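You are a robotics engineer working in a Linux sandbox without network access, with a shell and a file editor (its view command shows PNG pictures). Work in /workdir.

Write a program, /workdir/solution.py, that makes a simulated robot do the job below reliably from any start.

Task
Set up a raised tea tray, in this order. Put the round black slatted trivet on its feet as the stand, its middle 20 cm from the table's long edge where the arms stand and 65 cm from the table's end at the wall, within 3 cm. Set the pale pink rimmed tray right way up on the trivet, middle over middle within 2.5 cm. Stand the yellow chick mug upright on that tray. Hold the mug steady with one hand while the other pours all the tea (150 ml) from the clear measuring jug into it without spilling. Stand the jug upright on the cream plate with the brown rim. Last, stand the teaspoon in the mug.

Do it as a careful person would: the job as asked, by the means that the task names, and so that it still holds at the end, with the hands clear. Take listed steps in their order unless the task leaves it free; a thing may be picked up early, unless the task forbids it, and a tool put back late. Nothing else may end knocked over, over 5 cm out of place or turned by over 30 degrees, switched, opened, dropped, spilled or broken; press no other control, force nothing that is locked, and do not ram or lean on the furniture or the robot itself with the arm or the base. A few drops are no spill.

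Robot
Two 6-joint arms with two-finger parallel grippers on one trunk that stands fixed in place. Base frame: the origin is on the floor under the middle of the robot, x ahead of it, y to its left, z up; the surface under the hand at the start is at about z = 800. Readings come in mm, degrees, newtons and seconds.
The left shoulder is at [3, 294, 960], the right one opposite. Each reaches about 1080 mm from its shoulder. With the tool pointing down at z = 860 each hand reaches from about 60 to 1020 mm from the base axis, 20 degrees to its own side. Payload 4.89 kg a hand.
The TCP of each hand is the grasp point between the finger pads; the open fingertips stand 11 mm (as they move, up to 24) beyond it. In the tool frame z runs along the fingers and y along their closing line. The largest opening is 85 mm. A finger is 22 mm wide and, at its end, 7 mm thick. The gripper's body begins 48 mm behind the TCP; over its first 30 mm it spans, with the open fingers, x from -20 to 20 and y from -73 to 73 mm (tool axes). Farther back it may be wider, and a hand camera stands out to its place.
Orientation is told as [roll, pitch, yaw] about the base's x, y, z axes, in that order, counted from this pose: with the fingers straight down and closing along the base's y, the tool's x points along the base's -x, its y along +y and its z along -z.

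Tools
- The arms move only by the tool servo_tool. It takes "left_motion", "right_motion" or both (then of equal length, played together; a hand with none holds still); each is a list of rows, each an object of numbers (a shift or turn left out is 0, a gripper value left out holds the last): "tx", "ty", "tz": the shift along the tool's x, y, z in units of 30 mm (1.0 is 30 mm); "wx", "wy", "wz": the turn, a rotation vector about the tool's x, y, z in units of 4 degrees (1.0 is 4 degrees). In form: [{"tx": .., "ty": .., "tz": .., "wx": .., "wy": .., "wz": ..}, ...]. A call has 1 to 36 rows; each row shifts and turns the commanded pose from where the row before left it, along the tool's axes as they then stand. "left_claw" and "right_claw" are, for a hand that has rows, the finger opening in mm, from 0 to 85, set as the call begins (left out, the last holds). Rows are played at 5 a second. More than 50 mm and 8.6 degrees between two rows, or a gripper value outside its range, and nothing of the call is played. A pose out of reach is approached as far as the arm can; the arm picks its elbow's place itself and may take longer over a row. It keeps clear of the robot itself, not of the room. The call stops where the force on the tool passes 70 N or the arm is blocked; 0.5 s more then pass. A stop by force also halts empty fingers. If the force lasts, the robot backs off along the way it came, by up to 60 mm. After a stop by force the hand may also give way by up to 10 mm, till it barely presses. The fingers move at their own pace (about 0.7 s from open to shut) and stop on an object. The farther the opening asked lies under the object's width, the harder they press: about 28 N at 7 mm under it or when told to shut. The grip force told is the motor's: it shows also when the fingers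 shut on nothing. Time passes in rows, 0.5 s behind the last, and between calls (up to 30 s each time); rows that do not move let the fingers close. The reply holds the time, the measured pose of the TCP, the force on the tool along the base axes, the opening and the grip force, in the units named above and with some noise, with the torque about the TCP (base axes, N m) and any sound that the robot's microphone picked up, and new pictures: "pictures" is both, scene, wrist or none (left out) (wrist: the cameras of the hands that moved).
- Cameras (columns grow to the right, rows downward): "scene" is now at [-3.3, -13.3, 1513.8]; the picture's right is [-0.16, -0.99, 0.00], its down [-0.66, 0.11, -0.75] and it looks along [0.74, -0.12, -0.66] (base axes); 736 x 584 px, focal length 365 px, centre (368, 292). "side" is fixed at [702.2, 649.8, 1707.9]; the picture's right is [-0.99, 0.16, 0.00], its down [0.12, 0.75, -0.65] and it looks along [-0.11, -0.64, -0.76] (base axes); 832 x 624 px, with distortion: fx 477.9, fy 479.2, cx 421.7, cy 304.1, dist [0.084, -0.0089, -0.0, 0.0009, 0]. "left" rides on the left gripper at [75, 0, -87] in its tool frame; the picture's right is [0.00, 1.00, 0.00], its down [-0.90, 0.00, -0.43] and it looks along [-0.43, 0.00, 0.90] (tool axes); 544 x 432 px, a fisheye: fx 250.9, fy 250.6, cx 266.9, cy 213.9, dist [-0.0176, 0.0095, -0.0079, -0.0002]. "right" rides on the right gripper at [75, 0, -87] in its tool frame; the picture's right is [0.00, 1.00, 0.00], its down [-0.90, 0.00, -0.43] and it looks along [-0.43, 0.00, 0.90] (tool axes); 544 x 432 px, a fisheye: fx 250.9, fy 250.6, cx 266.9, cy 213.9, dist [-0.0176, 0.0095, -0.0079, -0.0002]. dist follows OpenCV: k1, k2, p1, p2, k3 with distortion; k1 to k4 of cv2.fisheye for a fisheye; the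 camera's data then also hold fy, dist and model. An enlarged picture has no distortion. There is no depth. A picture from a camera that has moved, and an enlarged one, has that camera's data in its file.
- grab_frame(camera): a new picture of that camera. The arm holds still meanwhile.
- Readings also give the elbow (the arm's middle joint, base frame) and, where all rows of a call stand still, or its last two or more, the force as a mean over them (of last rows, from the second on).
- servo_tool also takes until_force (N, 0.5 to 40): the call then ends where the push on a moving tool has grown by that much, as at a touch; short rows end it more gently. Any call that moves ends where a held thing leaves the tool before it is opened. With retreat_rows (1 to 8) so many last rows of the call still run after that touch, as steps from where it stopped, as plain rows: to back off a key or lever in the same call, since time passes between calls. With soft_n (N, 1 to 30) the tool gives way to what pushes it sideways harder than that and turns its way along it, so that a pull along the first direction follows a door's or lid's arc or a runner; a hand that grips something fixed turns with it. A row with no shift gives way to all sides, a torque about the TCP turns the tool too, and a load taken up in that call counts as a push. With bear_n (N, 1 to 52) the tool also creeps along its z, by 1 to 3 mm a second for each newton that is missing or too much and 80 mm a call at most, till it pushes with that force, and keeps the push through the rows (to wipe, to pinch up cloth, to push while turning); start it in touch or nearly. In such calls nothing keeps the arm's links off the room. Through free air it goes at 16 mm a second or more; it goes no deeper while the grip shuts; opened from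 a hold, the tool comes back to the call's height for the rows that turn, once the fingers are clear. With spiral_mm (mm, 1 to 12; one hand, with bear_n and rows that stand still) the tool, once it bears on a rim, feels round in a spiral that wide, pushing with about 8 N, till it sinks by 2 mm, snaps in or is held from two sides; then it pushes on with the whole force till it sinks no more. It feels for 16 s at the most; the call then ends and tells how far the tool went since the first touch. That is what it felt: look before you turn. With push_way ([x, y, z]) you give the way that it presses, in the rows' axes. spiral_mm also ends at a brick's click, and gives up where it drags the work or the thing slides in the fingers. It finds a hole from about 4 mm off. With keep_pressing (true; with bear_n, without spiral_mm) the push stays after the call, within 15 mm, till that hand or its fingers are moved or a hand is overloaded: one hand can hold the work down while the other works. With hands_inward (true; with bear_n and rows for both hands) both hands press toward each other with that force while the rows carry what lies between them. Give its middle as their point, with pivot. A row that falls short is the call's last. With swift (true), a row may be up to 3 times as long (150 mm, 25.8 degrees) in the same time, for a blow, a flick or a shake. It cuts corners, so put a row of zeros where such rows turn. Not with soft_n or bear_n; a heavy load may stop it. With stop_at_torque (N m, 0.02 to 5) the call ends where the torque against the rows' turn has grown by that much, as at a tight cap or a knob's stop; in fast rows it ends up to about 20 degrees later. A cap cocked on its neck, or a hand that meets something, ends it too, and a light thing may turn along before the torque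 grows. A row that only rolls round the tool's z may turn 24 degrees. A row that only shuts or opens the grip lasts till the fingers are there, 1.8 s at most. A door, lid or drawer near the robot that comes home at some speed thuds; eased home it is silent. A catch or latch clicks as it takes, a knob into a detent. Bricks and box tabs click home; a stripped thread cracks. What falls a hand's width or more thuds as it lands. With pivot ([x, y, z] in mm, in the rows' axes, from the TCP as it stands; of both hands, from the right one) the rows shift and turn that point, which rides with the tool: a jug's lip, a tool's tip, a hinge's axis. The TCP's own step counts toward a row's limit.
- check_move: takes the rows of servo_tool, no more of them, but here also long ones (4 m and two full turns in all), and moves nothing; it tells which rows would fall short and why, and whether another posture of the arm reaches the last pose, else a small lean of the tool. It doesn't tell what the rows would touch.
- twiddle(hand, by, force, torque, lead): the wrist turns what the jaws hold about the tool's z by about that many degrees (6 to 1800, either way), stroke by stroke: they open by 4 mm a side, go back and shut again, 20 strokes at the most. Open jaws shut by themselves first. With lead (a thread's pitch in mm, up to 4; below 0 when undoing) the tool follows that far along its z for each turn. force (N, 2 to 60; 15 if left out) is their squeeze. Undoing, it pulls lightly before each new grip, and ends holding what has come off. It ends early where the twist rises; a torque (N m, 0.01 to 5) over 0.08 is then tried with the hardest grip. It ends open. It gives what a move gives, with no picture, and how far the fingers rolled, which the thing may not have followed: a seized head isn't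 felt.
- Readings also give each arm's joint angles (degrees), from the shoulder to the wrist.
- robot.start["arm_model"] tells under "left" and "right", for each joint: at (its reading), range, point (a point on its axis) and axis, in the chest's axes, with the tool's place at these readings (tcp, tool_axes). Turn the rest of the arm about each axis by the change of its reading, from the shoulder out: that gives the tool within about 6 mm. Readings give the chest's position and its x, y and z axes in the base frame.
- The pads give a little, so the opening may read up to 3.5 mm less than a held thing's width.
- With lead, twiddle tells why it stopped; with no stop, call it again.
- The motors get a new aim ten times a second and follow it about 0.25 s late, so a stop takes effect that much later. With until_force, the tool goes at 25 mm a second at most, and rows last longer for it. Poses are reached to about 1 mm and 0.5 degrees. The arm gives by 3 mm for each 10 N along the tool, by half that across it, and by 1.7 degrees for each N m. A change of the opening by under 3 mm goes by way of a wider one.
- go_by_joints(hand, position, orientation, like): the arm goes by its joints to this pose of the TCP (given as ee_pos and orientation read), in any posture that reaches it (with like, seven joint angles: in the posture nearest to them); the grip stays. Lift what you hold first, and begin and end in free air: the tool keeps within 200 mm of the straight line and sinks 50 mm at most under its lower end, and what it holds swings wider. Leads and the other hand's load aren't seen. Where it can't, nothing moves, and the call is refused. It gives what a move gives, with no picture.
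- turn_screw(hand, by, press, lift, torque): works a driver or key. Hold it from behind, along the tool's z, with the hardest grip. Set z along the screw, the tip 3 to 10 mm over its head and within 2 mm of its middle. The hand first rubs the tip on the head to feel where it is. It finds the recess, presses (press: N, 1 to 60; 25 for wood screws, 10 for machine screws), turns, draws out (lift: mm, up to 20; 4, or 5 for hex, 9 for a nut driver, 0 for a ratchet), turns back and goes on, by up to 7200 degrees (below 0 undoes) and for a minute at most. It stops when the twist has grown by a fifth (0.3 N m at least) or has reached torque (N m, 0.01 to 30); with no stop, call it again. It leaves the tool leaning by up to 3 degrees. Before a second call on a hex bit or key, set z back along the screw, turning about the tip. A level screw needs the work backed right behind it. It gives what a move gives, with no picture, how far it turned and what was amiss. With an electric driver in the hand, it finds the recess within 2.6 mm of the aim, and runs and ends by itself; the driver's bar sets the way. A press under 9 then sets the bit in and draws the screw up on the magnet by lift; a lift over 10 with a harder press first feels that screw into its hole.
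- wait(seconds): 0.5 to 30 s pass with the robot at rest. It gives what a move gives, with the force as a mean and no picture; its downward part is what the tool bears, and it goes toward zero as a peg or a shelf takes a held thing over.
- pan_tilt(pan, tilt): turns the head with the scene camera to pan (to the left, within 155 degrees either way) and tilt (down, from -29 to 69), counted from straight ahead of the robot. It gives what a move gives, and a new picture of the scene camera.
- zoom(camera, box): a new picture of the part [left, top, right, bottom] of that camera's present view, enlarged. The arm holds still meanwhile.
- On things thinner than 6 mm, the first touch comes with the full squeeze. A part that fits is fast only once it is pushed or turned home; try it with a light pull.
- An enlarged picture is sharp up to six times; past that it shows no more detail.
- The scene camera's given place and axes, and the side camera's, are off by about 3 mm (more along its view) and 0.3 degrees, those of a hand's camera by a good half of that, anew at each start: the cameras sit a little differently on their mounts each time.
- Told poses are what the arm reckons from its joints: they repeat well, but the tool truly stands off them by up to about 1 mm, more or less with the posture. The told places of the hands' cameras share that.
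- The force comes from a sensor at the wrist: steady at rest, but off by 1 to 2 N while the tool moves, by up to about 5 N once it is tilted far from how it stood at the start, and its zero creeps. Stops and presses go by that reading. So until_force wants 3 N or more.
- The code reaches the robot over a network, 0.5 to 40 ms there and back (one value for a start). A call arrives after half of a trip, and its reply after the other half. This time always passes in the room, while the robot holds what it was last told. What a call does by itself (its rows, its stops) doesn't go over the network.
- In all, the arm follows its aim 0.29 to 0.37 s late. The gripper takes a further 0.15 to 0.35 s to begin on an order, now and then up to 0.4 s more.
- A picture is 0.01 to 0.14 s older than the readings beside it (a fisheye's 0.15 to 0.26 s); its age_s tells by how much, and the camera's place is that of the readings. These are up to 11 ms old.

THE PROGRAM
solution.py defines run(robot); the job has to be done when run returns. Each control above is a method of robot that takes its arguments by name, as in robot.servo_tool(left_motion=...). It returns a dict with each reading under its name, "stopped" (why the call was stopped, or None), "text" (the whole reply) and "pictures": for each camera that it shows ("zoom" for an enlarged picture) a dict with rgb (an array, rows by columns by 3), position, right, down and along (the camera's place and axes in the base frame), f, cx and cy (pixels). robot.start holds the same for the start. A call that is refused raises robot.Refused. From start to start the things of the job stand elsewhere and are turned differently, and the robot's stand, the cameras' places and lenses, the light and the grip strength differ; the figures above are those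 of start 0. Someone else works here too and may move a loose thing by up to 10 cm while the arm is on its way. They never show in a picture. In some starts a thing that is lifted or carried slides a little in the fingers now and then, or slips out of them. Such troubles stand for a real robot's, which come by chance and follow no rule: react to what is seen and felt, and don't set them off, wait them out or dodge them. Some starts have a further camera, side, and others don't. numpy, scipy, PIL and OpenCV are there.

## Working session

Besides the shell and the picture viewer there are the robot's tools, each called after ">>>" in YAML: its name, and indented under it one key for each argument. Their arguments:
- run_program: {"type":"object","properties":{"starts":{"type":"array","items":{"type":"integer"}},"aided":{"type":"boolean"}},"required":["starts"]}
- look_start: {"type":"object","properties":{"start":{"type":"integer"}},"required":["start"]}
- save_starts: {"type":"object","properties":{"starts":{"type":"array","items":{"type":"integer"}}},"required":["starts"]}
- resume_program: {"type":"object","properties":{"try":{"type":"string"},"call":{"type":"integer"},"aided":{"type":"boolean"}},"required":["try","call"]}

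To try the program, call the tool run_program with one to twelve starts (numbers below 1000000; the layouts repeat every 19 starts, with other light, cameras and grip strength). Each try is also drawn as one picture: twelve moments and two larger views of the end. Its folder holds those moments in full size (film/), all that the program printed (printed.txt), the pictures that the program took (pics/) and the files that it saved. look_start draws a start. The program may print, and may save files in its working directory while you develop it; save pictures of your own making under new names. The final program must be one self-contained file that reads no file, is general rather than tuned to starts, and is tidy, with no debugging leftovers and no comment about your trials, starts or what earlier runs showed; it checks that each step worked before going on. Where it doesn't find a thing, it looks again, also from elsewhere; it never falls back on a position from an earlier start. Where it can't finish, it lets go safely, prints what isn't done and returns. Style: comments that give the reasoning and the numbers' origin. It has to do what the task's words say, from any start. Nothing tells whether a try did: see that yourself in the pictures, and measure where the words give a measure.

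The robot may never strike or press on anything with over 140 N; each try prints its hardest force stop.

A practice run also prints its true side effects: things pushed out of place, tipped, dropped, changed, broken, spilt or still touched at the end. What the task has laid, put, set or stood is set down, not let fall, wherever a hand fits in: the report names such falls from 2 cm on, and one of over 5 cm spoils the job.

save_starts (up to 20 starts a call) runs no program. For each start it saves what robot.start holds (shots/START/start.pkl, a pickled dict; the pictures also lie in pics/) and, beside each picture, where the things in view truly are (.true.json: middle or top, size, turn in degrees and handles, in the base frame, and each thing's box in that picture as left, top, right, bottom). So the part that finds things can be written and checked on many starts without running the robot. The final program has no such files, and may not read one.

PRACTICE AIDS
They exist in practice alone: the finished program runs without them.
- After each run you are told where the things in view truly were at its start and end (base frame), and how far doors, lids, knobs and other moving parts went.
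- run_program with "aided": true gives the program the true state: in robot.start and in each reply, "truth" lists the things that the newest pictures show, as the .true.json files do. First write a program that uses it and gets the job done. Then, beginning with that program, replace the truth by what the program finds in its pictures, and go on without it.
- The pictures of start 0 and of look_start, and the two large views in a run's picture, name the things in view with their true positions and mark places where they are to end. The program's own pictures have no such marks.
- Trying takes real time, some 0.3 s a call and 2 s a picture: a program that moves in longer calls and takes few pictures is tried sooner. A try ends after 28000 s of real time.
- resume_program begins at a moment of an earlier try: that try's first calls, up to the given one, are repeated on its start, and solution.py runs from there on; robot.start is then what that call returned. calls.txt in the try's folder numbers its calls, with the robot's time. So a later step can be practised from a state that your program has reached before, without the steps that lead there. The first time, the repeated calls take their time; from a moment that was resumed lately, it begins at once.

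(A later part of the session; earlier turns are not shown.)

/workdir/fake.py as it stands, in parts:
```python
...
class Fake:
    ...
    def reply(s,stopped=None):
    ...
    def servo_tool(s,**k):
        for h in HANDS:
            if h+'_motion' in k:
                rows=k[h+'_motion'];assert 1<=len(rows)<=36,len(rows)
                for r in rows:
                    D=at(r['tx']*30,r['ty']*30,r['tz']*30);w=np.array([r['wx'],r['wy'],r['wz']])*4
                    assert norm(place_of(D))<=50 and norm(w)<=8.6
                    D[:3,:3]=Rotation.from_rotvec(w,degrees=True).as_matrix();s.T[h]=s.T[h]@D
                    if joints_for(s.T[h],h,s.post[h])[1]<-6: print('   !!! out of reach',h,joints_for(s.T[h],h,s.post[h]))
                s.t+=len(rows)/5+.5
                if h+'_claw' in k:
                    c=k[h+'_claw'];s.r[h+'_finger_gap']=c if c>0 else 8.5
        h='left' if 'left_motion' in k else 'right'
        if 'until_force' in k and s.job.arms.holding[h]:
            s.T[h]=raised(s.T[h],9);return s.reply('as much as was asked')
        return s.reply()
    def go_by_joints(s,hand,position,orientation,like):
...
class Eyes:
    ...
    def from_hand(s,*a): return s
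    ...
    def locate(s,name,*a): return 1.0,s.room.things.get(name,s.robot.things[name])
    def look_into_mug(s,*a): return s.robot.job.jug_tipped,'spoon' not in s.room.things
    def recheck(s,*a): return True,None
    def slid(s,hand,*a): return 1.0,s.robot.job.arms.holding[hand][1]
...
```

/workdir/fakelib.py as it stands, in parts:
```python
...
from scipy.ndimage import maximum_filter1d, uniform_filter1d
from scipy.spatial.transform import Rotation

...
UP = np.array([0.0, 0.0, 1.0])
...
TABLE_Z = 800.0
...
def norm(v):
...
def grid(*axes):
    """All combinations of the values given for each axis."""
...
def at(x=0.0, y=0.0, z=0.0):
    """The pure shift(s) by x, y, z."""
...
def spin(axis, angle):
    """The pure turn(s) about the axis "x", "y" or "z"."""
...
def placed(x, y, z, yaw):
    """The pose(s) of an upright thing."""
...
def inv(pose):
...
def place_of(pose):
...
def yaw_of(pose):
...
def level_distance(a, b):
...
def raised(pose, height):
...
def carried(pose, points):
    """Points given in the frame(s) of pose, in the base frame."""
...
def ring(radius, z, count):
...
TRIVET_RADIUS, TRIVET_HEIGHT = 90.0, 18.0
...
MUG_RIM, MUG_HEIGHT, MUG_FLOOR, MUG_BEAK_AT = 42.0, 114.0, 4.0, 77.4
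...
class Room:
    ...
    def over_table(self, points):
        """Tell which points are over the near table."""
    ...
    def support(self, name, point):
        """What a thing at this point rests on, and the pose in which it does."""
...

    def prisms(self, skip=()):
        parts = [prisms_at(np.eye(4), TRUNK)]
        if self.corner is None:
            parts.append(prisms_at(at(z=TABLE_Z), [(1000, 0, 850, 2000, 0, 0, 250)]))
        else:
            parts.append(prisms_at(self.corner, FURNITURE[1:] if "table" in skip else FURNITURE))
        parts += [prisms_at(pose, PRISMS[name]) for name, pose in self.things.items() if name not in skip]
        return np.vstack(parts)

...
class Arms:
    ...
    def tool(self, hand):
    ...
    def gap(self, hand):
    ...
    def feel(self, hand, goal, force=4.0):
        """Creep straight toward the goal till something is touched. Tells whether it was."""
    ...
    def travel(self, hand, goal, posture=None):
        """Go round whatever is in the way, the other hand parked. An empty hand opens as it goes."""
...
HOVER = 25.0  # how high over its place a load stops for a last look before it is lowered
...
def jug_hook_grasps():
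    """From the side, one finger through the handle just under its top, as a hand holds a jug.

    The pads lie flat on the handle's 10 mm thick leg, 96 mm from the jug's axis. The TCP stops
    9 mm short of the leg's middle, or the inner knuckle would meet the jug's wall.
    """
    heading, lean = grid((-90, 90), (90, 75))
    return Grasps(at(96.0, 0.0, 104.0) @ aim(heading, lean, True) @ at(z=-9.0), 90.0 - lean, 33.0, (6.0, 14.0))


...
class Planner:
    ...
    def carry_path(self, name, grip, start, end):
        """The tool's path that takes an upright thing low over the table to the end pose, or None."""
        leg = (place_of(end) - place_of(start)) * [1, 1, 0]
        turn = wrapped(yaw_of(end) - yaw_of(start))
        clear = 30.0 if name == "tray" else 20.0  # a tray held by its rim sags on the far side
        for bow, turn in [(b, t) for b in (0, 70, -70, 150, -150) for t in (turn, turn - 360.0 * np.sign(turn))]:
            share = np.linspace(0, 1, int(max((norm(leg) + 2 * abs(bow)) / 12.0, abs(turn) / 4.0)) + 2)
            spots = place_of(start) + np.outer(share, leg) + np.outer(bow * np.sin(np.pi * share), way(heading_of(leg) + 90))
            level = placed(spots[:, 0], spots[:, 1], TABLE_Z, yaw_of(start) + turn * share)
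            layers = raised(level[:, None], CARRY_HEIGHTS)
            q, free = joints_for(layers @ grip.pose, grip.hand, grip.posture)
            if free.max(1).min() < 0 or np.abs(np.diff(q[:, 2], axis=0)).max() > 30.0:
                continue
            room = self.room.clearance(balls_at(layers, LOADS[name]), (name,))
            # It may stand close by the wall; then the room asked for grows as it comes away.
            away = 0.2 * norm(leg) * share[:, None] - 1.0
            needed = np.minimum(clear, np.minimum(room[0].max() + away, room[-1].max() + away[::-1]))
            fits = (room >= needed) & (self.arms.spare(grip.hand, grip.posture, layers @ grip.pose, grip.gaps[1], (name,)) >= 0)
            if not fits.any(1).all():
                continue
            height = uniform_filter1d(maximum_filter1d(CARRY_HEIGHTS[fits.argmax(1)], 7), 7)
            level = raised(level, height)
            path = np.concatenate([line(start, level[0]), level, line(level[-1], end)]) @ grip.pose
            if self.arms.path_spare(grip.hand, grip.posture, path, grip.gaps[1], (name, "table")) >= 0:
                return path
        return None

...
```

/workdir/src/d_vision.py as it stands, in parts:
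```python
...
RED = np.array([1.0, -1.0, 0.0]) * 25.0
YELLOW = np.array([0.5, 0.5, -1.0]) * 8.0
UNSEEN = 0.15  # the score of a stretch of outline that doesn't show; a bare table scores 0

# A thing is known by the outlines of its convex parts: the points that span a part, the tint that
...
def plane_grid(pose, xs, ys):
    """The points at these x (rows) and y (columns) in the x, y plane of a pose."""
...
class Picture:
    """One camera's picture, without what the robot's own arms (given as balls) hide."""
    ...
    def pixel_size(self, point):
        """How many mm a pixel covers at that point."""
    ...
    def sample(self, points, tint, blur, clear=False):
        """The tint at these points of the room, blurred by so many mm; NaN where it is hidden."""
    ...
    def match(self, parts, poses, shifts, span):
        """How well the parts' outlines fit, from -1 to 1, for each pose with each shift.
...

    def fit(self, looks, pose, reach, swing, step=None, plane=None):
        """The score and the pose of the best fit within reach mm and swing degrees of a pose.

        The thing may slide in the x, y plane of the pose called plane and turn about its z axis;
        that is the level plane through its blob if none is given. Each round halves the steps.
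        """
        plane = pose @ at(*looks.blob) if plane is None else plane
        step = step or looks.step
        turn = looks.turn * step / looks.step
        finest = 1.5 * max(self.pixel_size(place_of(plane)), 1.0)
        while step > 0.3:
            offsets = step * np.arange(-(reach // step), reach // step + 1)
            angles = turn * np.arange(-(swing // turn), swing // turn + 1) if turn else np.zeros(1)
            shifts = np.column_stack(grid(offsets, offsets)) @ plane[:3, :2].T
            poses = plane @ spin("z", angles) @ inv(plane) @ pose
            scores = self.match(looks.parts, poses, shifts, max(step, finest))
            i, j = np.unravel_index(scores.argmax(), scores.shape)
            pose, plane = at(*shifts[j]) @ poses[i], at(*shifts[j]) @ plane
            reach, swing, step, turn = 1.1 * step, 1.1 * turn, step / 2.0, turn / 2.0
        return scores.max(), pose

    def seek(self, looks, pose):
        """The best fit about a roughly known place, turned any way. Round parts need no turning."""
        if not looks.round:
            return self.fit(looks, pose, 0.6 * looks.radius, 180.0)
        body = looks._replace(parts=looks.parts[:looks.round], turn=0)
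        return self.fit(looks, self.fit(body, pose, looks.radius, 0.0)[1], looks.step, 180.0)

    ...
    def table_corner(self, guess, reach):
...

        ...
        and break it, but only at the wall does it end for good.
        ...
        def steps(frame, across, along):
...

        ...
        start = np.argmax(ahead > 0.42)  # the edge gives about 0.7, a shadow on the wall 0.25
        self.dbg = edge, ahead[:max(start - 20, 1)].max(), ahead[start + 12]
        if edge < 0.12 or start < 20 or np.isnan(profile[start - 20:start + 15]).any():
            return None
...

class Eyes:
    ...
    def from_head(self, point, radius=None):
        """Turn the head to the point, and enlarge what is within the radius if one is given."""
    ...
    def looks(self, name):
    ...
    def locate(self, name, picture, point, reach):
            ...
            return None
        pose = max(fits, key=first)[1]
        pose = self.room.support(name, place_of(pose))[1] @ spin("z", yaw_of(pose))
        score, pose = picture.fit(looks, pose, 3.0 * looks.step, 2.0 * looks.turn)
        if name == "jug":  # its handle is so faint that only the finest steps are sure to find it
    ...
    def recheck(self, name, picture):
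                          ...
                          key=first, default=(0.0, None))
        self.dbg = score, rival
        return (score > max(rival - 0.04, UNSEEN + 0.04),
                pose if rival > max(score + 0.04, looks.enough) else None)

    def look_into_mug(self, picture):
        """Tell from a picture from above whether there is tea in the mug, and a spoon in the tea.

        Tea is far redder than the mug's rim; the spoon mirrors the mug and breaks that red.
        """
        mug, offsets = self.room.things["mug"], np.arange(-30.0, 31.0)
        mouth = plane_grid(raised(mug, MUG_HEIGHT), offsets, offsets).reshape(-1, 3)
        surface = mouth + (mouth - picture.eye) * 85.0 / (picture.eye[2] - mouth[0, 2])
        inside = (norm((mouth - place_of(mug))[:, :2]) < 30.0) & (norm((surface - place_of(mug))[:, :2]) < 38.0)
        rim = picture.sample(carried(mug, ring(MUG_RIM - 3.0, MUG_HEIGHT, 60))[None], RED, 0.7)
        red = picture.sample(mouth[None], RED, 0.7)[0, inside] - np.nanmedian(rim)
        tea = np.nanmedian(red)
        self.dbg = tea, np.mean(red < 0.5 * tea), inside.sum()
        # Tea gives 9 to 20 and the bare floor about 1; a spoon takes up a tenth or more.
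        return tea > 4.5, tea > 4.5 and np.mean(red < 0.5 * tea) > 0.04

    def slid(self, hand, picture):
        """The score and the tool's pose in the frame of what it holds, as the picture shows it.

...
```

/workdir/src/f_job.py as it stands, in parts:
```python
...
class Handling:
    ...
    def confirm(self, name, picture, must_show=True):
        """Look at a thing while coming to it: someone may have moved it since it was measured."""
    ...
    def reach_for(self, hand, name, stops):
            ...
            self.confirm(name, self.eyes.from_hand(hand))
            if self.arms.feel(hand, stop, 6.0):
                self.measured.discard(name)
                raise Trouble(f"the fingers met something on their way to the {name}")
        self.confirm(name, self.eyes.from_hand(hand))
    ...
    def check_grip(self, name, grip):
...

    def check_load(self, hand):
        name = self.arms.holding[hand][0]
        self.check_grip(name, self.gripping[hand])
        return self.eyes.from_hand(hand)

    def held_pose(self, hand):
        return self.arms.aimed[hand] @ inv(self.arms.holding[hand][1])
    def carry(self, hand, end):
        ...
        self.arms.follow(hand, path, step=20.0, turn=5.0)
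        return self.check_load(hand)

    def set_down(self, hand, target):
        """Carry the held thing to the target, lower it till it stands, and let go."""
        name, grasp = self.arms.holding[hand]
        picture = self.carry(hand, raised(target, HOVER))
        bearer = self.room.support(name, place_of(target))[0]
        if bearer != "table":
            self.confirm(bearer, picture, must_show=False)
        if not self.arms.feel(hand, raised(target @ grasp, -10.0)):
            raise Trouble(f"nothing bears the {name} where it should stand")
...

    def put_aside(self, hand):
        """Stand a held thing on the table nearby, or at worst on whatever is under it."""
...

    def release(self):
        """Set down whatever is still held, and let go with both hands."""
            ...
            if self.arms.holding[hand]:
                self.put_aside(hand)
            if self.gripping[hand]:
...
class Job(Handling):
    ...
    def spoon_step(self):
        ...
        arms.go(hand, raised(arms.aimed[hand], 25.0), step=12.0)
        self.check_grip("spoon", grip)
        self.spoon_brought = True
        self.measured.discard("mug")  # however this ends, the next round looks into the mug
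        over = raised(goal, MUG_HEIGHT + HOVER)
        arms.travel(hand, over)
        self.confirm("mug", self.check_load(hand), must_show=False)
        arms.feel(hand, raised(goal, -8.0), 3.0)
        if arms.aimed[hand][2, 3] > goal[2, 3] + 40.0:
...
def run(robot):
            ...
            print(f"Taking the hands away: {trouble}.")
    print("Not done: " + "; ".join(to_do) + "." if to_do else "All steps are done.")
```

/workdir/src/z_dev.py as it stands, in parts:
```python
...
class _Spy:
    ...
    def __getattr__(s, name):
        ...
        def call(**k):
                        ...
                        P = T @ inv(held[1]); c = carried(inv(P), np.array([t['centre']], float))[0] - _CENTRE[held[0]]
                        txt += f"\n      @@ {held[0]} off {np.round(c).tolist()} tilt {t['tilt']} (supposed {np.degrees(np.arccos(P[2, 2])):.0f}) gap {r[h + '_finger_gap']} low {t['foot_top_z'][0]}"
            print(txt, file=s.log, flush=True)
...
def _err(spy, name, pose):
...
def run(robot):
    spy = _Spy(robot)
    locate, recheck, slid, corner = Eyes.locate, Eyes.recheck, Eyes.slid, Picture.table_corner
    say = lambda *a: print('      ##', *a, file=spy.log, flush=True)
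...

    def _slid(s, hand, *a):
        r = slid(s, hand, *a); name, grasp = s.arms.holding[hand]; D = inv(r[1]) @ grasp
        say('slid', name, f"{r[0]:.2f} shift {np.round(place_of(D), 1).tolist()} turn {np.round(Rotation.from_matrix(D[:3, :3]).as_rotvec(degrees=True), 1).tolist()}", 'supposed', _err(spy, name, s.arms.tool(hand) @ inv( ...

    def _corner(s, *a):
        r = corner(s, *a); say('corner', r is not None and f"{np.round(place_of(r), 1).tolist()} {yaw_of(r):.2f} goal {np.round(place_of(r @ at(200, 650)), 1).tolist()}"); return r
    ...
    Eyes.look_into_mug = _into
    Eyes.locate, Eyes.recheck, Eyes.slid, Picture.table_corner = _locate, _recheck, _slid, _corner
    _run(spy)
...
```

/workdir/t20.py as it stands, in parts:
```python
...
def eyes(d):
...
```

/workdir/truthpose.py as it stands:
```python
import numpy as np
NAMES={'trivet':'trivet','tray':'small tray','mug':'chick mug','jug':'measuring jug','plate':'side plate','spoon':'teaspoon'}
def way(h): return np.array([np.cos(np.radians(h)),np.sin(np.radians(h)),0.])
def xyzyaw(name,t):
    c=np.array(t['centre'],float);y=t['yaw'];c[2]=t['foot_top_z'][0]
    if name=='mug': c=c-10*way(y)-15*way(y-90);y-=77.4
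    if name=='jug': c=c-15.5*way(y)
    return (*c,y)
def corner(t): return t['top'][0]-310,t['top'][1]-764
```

View /workdir/view/run.png

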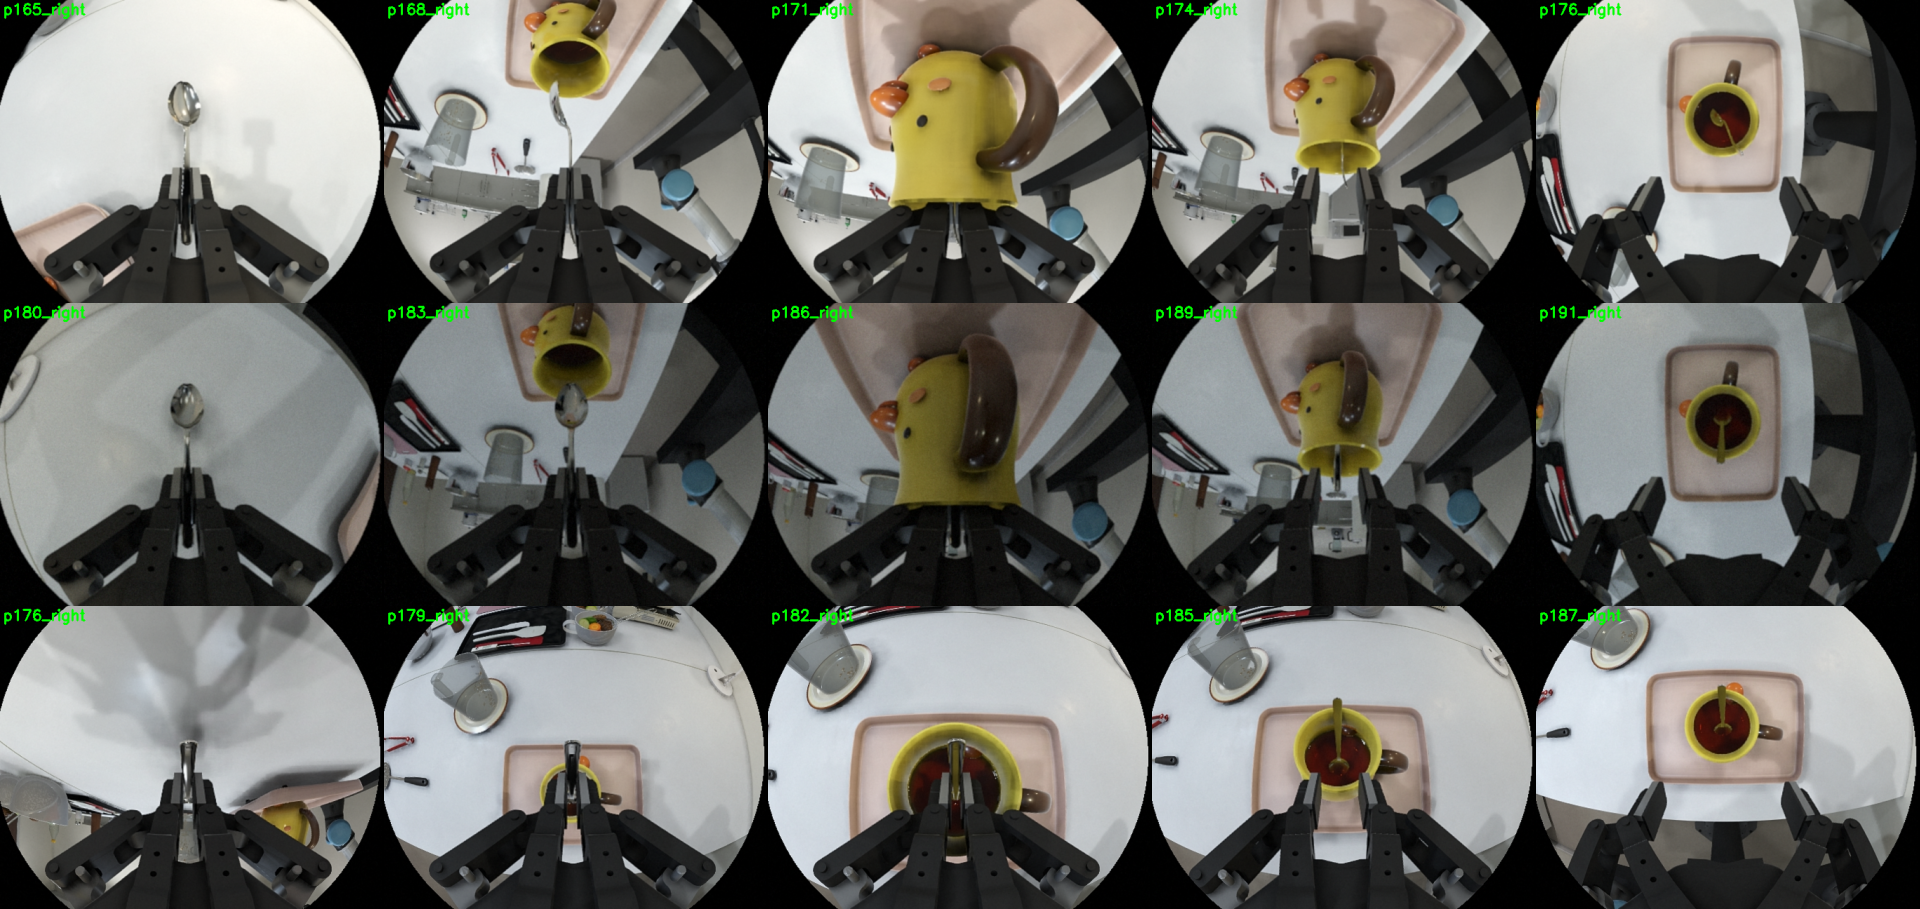

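```bash
cd /workdir; rm -rf src_old; cp -r src src_old; python - <<'E'
import re
def sub(f,a,b,n=1):
    s=open('src/'+f).read(); assert s.count(a)>=1,(f,a); assert n==0 or s.count(a)==n,(f,a,s.count(a)); open('src/'+f,'w').write(s.replace(a,b))
sub('a_geometry.py','from scipy.spatial.transform','from scipy.optimize import linprog\nfrom scipy.spatial.transform')
sub('b_room.py','''    def prisms(self, skip=()):''','''    def at_rest(self, name, pose):
        """The pose in which a thing rests with its middle and its heading as in this pose."""
        level = placed(pose[0, 3], pose[1, 3], 0.0, yaw_of(pose))
        if name != "tray" or "trivet" not in self.things:
            return raised(level, self.support(name, place_of(pose))[1][2, 3])
        # A tray that has slipped may lie half on the trivet. Its underside is the lowest plane,
        # at its middle, that is nowhere below the ground.
        foot = np.column_stack(grid(np.linspace(-139, 139, 29), np.linspace(-96, 96, 21), 1.0))
        on_trivet = level_distance(level @ at(*foot.T), self.things["trivet"]) < TRIVET_RADIUS
        ground = TABLE_Z + TRIVET_HEIGHT * on_trivet
        along, across, z = linprog(UP, A_ub=-foot, b_ub=-ground, bounds=(None, None)).x
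        return raised(level, z) @ spin("y", -np.degrees(along)) @ spin("x", np.degrees(across))

    def prisms(self, skip=()):''')
sub('d_vision.py','''        pose = max(fits, key=first)[1]
        pose = self.room.support(name, place_of(pose))[1] @ spin("z", yaw_of(pose))
''','''        pose = self.room.at_rest(name, max(fits, key=first)[1])
''')
s=open('src/d_vision.py').read()
i=s.index('    def look_into_mug')
s=s[:i]+'''    def look_into_mug(self, picture):
        """Tell from a picture from above whether there is tea in the mug, and a spoon in the tea.

        Tea is far redder than the mug's rim and has hardly any green; the spoon mirrors the mug.
        """
        mug, offsets = self.room.things["mug"], np.arange(-30.0, 31.0)
        rim = carried(mug, ring(MUG_RIM - 3.0, MUG_HEIGHT, 60))
        # The spots of the mouth through which the camera sees the tea, 85 mm further down.
        mouth = plane_grid(raised(mug, MUG_HEIGHT), offsets, offsets).reshape(-1, 3)
        surface = mouth + (mouth - picture.eye) * 85.0 / (picture.eye[2] - mouth[0, 2])
        off_axis = norm((np.stack([mouth, surface]) - place_of(mug))[..., :2])
        mouth = mouth[(off_axis[0] < 30.0) & (off_axis[1] < 38.0)]
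        red, green = (picture.sample(mouth[None], tint, 0.7)
                      - np.nanmedian(picture.sample(rim[None], tint, 0.7)) for tint in (RED, GREEN))
        tea = np.nanmedian(red) > 4.5  # tea gives 9 to 20, the bare floor 2 at most
        self.dbg = np.nanmedian(red), np.mean(green > 0.7 * np.nanmedian(green))  # DEV
        return tea, tea and np.mean(green > 0.7 * np.nanmedian(green)) > 0.04  # a spoon covers 0.1
'''
s=s.replace('YELLOW = np.array([0.5, 0.5, -1.0]) * 8.0\n','YELLOW = np.array([0.5, 0.5, -1.0]) * 8.0\nGREEN = np.array([0.0, 1.0, 0.0])\n')
s=s.replace("ahead[start + 12]\n","ahead[start + 12]  # DEV\n").replace("self.dbg = score, rival\n","self.dbg = score, rival  # DEV\n")
a=s.index('    def fit(self');b=s.index('    def seek(')
s=s[:a]+'''    def fit(self, looks, pose, reach, swing, step=None):
        """The score and the pose of the best fit within reach mm and swing degrees of a pose.

        The thing slides on its underside and turns about its blob. Each round halves the steps.
        """
        step, blob = step or looks.step, at(*looks.blob)
        turn = looks.turn * step / looks.step
        finest = 1.5 * max(self.pixel_size(place_of(pose @ blob)), 1.0)
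        while step > 0.3:
            offsets = step * np.arange(-(reach // step), reach // step + 1)
            angles = turn * np.arange(-(swing // turn), swing // turn + 1) if turn else np.zeros(1)
            shifts = np.column_stack(grid(offsets, offsets)) @ pose[:3, :2].T
            poses = pose @ blob @ spin("z", angles) @ inv(blob)
            scores = self.match(looks.parts, poses, shifts, max(step, finest))
            i, j = np.unravel_index(scores.argmax(), scores.shape)
            pose = at(*shifts[j]) @ poses[i]
            reach, swing, step, turn = 1.1 * step, 1.1 * turn, step / 2.0, turn / 2.0
        return scores.max(), pose

'''+s[b:]
open('src/d_vision.py','w').write(s)
sub('z_dev.py','''    def _slid(s, hand, *a):
        r = slid(s, hand, *a); name, grasp = s.arms.holding[hand]; D = inv(r[1]) @ grasp
        say('slid', name, f"{r[0]:.2f} shift {np.round(place_of(D), 1).tolist()} turn {np.round(Rotation.from_matrix(D[:3, :3]).as_rotvec(degrees=True), 1).tolist()}", 'supposed', _err(spy, name, s.arms.tool(hand) @ inv(grasp))); return r

''','')
sub('z_dev.py','locate, recheck, slid, corner = Eyes.locate, Eyes.recheck, Eyes.slid, Picture.table_corner','locate, recheck, corner = Eyes.locate, Eyes.recheck, Picture.table_corner')
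sub('z_dev.py','Eyes.locate, Eyes.recheck, Eyes.slid, Picture.table_corner = _locate, _recheck, _slid, _corner','Eyes.locate, Eyes.recheck, Picture.table_corner = _locate, _recheck, _corner')
sub('z_dev.py','np.arccos(P[2, 2])','np.arccos(min(P[2, 2], 1))')
sub('e_plans.py','33.0, (6.0, 14.0))','33.0, (6.0, 18.0))')
sub('e_plans.py','''            level = placed(spots[:, 0], spots[:, 1], TABLE_Z, yaw_of(start) + turn * share)
''','''            if bow and not self.room.over_table(spots).all():  # a load that slips has to land on it
                continue
            level = placed(spots[:, 0], spots[:, 1], TABLE_Z, yaw_of(start) + turn * share)
''')
# handling
sub('f_job.py','''            if self.arms.feel(hand, stop, 6.0):
                self.measured.discard(name)
''','''            met = self.arms.feel(hand, stop, 6.0)
            if met and norm(place_of(self.arms.aimed[hand] - stops[-1])) > 5.0:
                self.measured.discard(name)
''')
sub('f_job.py','''    def check_load(self, hand):
        name = self.arms.holding[hand][0]
        self.check_grip(name, self.gripping[hand])
        return self.eyes.from_hand(hand)

''','''    def confirm_under(self, hand, name):
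        """A last look at what a load is to stand on or in, from two sides: the load hides much."""
        point = place_of(self.things[name])
        for picture in (self.eyes.from_hand(hand), self.eyes.from_head(point, 250.0)):
            self.confirm(name, picture, must_show=False)

''')
sub('f_job.py','''        return self.check_load(hand)

    def set_down''','''        self.check_grip(name, self.gripping[hand])

    def set_down''')
sub('f_job.py','''        picture = self.carry(hand, raised(target, HOVER))
        bearer = self.room.support(name, place_of(target))[0]
        if bearer != "table":
            self.confirm(bearer, picture, must_show=False)
''','''        self.carry(hand, raised(target, HOVER))
        bearer = self.room.support(name, place_of(target))[0]
        if bearer != "table":
            self.confirm_under(hand, bearer)
''')
s=open('src/f_job.py').read()
a=s.index('    def put_aside');b=s.index('    def release')
s=s[:a]+'''    def put_back(self, hand):
        """Set a held thing down where it was taken, or at worst on whatever is under it."""
        arms, (name, grasp) = self.arms, self.arms.holding[hand]
        try:
            self.check_grip(name, self.gripping[hand])
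            if name == "spoon":  # it may hang steeply, and has to be turned level in free air
                arms.travel(hand, raised(self.things[name], 45.0) @ grasp)
            self.set_down(hand, self.things[name])
        except Trouble:
            if self.gripping[hand]:
                now = self.held_pose(hand)
                self.things[name] = self.room.at_rest(name, now)  # it will be looked for there
                if arms.gap(hand) >= self.gripping[hand].gaps[0]:
                    arms.feel(hand, raised(arms.aimed[hand], TABLE_Z - 10.0 - now[2, 3]))

'''+s[b:]
s=s.replace('self.put_aside(hand)','self.put_back(hand)')
s=s.replace('''        self.confirm("mug", self.check_load(hand), must_show=False)
''','''        self.check_grip("spoon", grip)
        self.confirm_under(hand, "mug")
''')
s=s.replace('''    print("Not done: "''','''    if job.room.jug_emptied and not job.tea_seen:
        to_do.append("pour the tea into the mug (the jug is empty, but no tea shows in the mug)")
    print("Not done: "''')
open('src/f_job.py','w').write(s)
E
cat > build.py <<'E'
import sys
def build(parts,out,strip=False):
    s=''.join(open('/workdir/src/'+p).read() for p in parts)
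    if strip: s=''.join(l for l in s.splitlines(True) if not l.rstrip().endswith('# DEV'))
    open(out,'w').write(s)
if __name__=='__main__':
    base=['a_geometry.py','b_room.py','c_arms.py'];rest=['e_plans.py','f_job.py']
    build(base+['d_vision.py']+rest,'/workdir/lib.py');build(base+rest,'/workdir/fakelib.py')
    mode=sys.argv[1] if sys.argv[1:] else ''
    if mode=='dev': build(base+['d_vision.py']+rest+['z_dev.py'],'/workdir/solution.py')
    if mode=='final': build(base+['d_vision.py']+rest,'/workdir/solution.py',True)
E
python build.py; python - <<'E'
import re
s=open('fake.py').read()
s=s.replace("""        if 'until_force' in k and s.job.arms.holding[h]:
            s.T[h]=raised(s.T[h],9);return s.reply('as much as was asked')
""","""        s.r[h+'_force']=[0,0,0.0 if s.tipped else -1.7]
        if s.job.arms.holding[h] and s.job.arms.holding[h][0]=='jug' and (s.T[h]@inv(s.job.arms.holding[h][1]))[2,2]<0: s.tipped=True
        if 'until_force' in k and s.job.arms.holding[h] and s.job.arms.holding[h][0]!='spoon' or 'until_force' in k and s.job.arms.holding[h] and s.T[h][2,3]<850:
            s.T[h]=raised(s.T[h],9);return s.reply('as much as was asked')
""").replace("s.t=0;","s.t=0;s.tipped=False;")
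open('fake.py','w').write(s)
E
(python fake.py 0 10 > f1.txt 2>&1 &  python fake.py 10 19 > f2.txt 2>&1; wait); cat f1.txt f2.txt | grep -v "All steps" | cut -c1-200
```

```text
0 robot 347s calls 116 cpu 4.2 tray:r14 mug:r20 jug:l20 mug:r50 jug:l74 spoon:r0 spoon:r50
1 robot 342s calls 116 cpu 5.1 tray:r14 mug:r0 jug:r20 mug:r50 jug:l74 spoon:r19 spoon:r40
2 robot 307s calls 102 cpu 4.3 tray:r14 mug:r0 jug:l20 mug:r50 jug:l90 spoon:r40
3 robot 329s calls 105 cpu 5.1 tray:l17 mug:r29 jug:l4 mug:r50 jug:l90 spoon:r29
4 robot 313s calls 103 cpu 5.8 tray:l14 mug:r40 jug:l4 mug:r50 jug:l90 spoon:r40
5 robot 290s calls 92 cpu 2.5 tray:r14 mug:r0 mug:r50 jug:l74 spoon:r29
6 robot 311s calls 106 cpu 5.8 tray:l17 mug:r40 jug:l4 mug:r50 jug:l74 spoon:l40
7 robot 338s calls 116 cpu 8.0 tray:r14 mug:r10 jug:r4 mug:r50 jug:l74 spoon:r0 spoon:r40
8 robot 340s calls 116 cpu 5.6 tray:l14 mug:r40 jug:r10 mug:r50 jug:l74 spoon:r19 spoon:r29
9 robot 283s calls 91 cpu 2.8 tray:l17 mug:r20 mug:r50 jug:l74 spoon:r29
10 robot 351s calls 116 cpu 5.3 tray:r14 mug:r10 jug:l20 mug:r50 jug:l74 spoon:r0 spoon:r29
11 robot 344s calls 117 cpu 6.7 tray:r24 mug:r19 jug:l4 mug:r50 jug:l90 spoon:r0 spoon:r29
12 robot 341s calls 116 cpu 4.9 tray:r14 mug:r19 jug:r10 mug:r50 jug:l74 spoon:r19 spoon:r29
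13 robot 320s calls 104 cpu 5.8 tray:r14 mug:r10 jug:l4 mug:r50 jug:l90 spoon:r40
14 robot 357s calls 118 cpu 7.8 tray:r14 mug:r0 jug:r20 mug:r50 jug:l74 spoon:r0 spoon:r29
Trying to stand the jug on the plate: no grip takes the jug to its place.
15 robot 361s calls 126 cpu 6.7 tray:r14 mug:r29 jug:l4 mug:r50 jug:l90 jug:l4 spoon:r0 spoon:r29
16 robot 355s calls 117 cpu 5.1 tray:l14 mug:r30 jug:r10 mug:r50 jug:l74 spoon:r19 spoon:r29
17 robot 325s calls 104 cpu 7.3 tray:r14 mug:r10 jug:l10 mug:r50 jug:l90 spoon:r50
18 robot 345s calls 115 cpu 5.9 tray:r14 mug:r0 jug:r30 mug:r50 jug:l74 spoon:r19 spoon:r50
```

```bash
cd /workdir; python build.py final; grep -n "dbg\|DEV" solution.py; wc -l solution.py
```

```text
1602 solution.py
```

>>> run_program:
  starts: [110,111,112]

```text
start 110: the program ran to its end; ended at 519 s after 217 calls; force stops 0; side effects: none; picture: runs/019_start110/film.png
truly, at the start (base frame, mm): trivet middle [554.0, 104.0, 809.0], turned 24.0 degrees; back table top [690.0, 134.0, 800.0], turned 90.0 degrees; small tray middle [528.0, -375.0, 810.0], turned 90.0 degrees; chick mug middle [741.0, -547.0, 857.0], turned 6.0 degrees; measuring jug middle [803.0, 110.0, 872.0], turned -98.0 degrees; side plate middle [810.0, 341.0, 809.0], turned -68.0 degrees; teaspoon middle [780.0, -318.0, 807.0], turned 163.0 degrees; lamp head middle [902.0, -452.0, 1135.0], turned to -0.4 degrees (shut -30.0, open 50.0)
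truly, at the end (base frame, mm): trivet middle [579.0, 19.0, 809.0], turned 24.0 degrees; back table top [690.0, 134.0, 800.0], turned 90.0 degrees; small tray middle [578.0, 23.0, 828.0], turned 75.0 degrees; chick mug middle [577.0, 4.0, 878.0], turned -25.0 degrees; measuring jug middle [815.0, 357.0, 877.0], turned 75.0 degrees; side plate middle [810.0, 341.0, 809.0], turned -68.0 degrees; teaspoon middle [568.0, 38.0, 892.0], turned -59.0 degrees
truly, parts that move: lamp head turns from -30 (shut) to 50 (open) degrees: -0.4 at the start, -0.4 to -0.4 on the way, -0.4 at the end; lamp button slides from 0 (shut) to 2 (open) mm: -0 at the start, -0 to -0 on the way, -0 at the end; thermometer button slides from 0 (shut) to 2 (open) mm: -0 at the start, -0 to -0 on the way, -0 at the end
Trying to pour the tea into the mug: the jug is no longer seen where it was.
All steps are done.

start 111: the program ran to its end; ended at 439 s after 177 calls; force stops 0; side effects: none; picture: runs/019_start111/film.png
truly, at the start (base frame, mm): trivet middle [694.0, 277.0, 809.0], turned -176.0 degrees; back table top [790.0, 134.0, 800.0], turned 90.0 degrees; small tray middle [600.0, -284.0, 810.0], turned 90.0 degrees; chick mug middle [886.0, -494.0, 857.0], turned -120.0 degrees; measuring jug middle [918.0, -191.0, 872.0], turned 85.0 degrees; side plate middle [936.0, 372.0, 809.0], turned 42.0 degrees; teaspoon middle [747.0, -324.0, 807.0], turned 77.0 degrees
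truly, at the end (base frame, mm): trivet middle [678.0, 23.0, 809.0], turned -177.0 degrees; back table top [790.0, 134.0, 800.0], turned 90.0 degrees; small tray middle [681.0, 23.0, 828.0], turned 90.0 degrees; chick mug middle [681.0, 11.0, 878.0], turned -14.0 degrees; measuring jug middle [936.0, 381.0, 877.0], turned 91.0 degrees; side plate middle [936.0, 372.0, 809.0], turned 42.0 degrees; teaspoon middle [665.0, 17.0, 892.0], turned 47.0 degrees
truly, parts that move: thermometer button slides from 0 (shut) to 2 (open) mm: -0 at the start, -0 to -0 on the way, -0 at the end; lamp head turns from -30 (shut) to 50 (open) degrees: -0.4 at the start, -0.4 to -0.4 on the way, -0.4 at the end; lamp button slides from 0 (shut) to 2 (open) mm: -0 at the start, -0 to -0 on the way, -0 at the end
All steps are done.

start 112: the program ran to its end; ended at 406 s after 159 calls; force stops 0; side effects: none; picture: runs/019_start112/film.png
truly, at the start (base frame, mm): trivet middle [657.0, 95.0, 809.0], turned 79.0 degrees; back table top [740.0, 84.0, 800.0], turned 90.0 degrees; small tray middle [622.0, -425.0, 810.0], turned 90.0 degrees; chick mug middle [861.0, -437.0, 857.0], turned -178.0 degrees; measuring jug middle [878.0, 34.0, 872.0], turned -180.0 degrees; side plate middle [908.0, 347.0, 809.0], turned -87.0 degrees; teaspoon middle [944.0, -174.0, 807.0], turned 53.0 degrees
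truly, at the end (base frame, mm): trivet middle [632.0, -29.0, 809.0], turned 79.0 degrees; back table top [740.0, 84.0, 800.0], turned 90.0 degrees; small tray middle [634.0, -29.0, 828.0], turned 90.0 degrees; chick mug middle [642.0, -44.0, 878.0], turned -18.0 degrees; measuring jug middle [909.0, 332.0, 877.0], turned -103.0 degrees; side plate middle [908.0, 347.0, 809.0], turned -87.0 degrees; teaspoon middle [642.0, -41.0, 892.0], turned 104.0 degrees
truly, parts that move: thermometer button slides from 0 (shut) to 2 (open) mm: -0 at the start, -0 to -0 on the way, -0 at the end; lamp head turns from -30 (shut) to 50 (open) degrees: -0.4 at the start, -0.4 to -0.4 on the way, -0.4 at the end; lamp button slides from 0 (shut) to 2 (open) mm: -0 at the start, -0 to -0 on the way, -0 at the end
All steps are done.
```

```bash
cd /workdir; cp solution.py good_v1.py; python build.py dev
```

```text
(no output)
```

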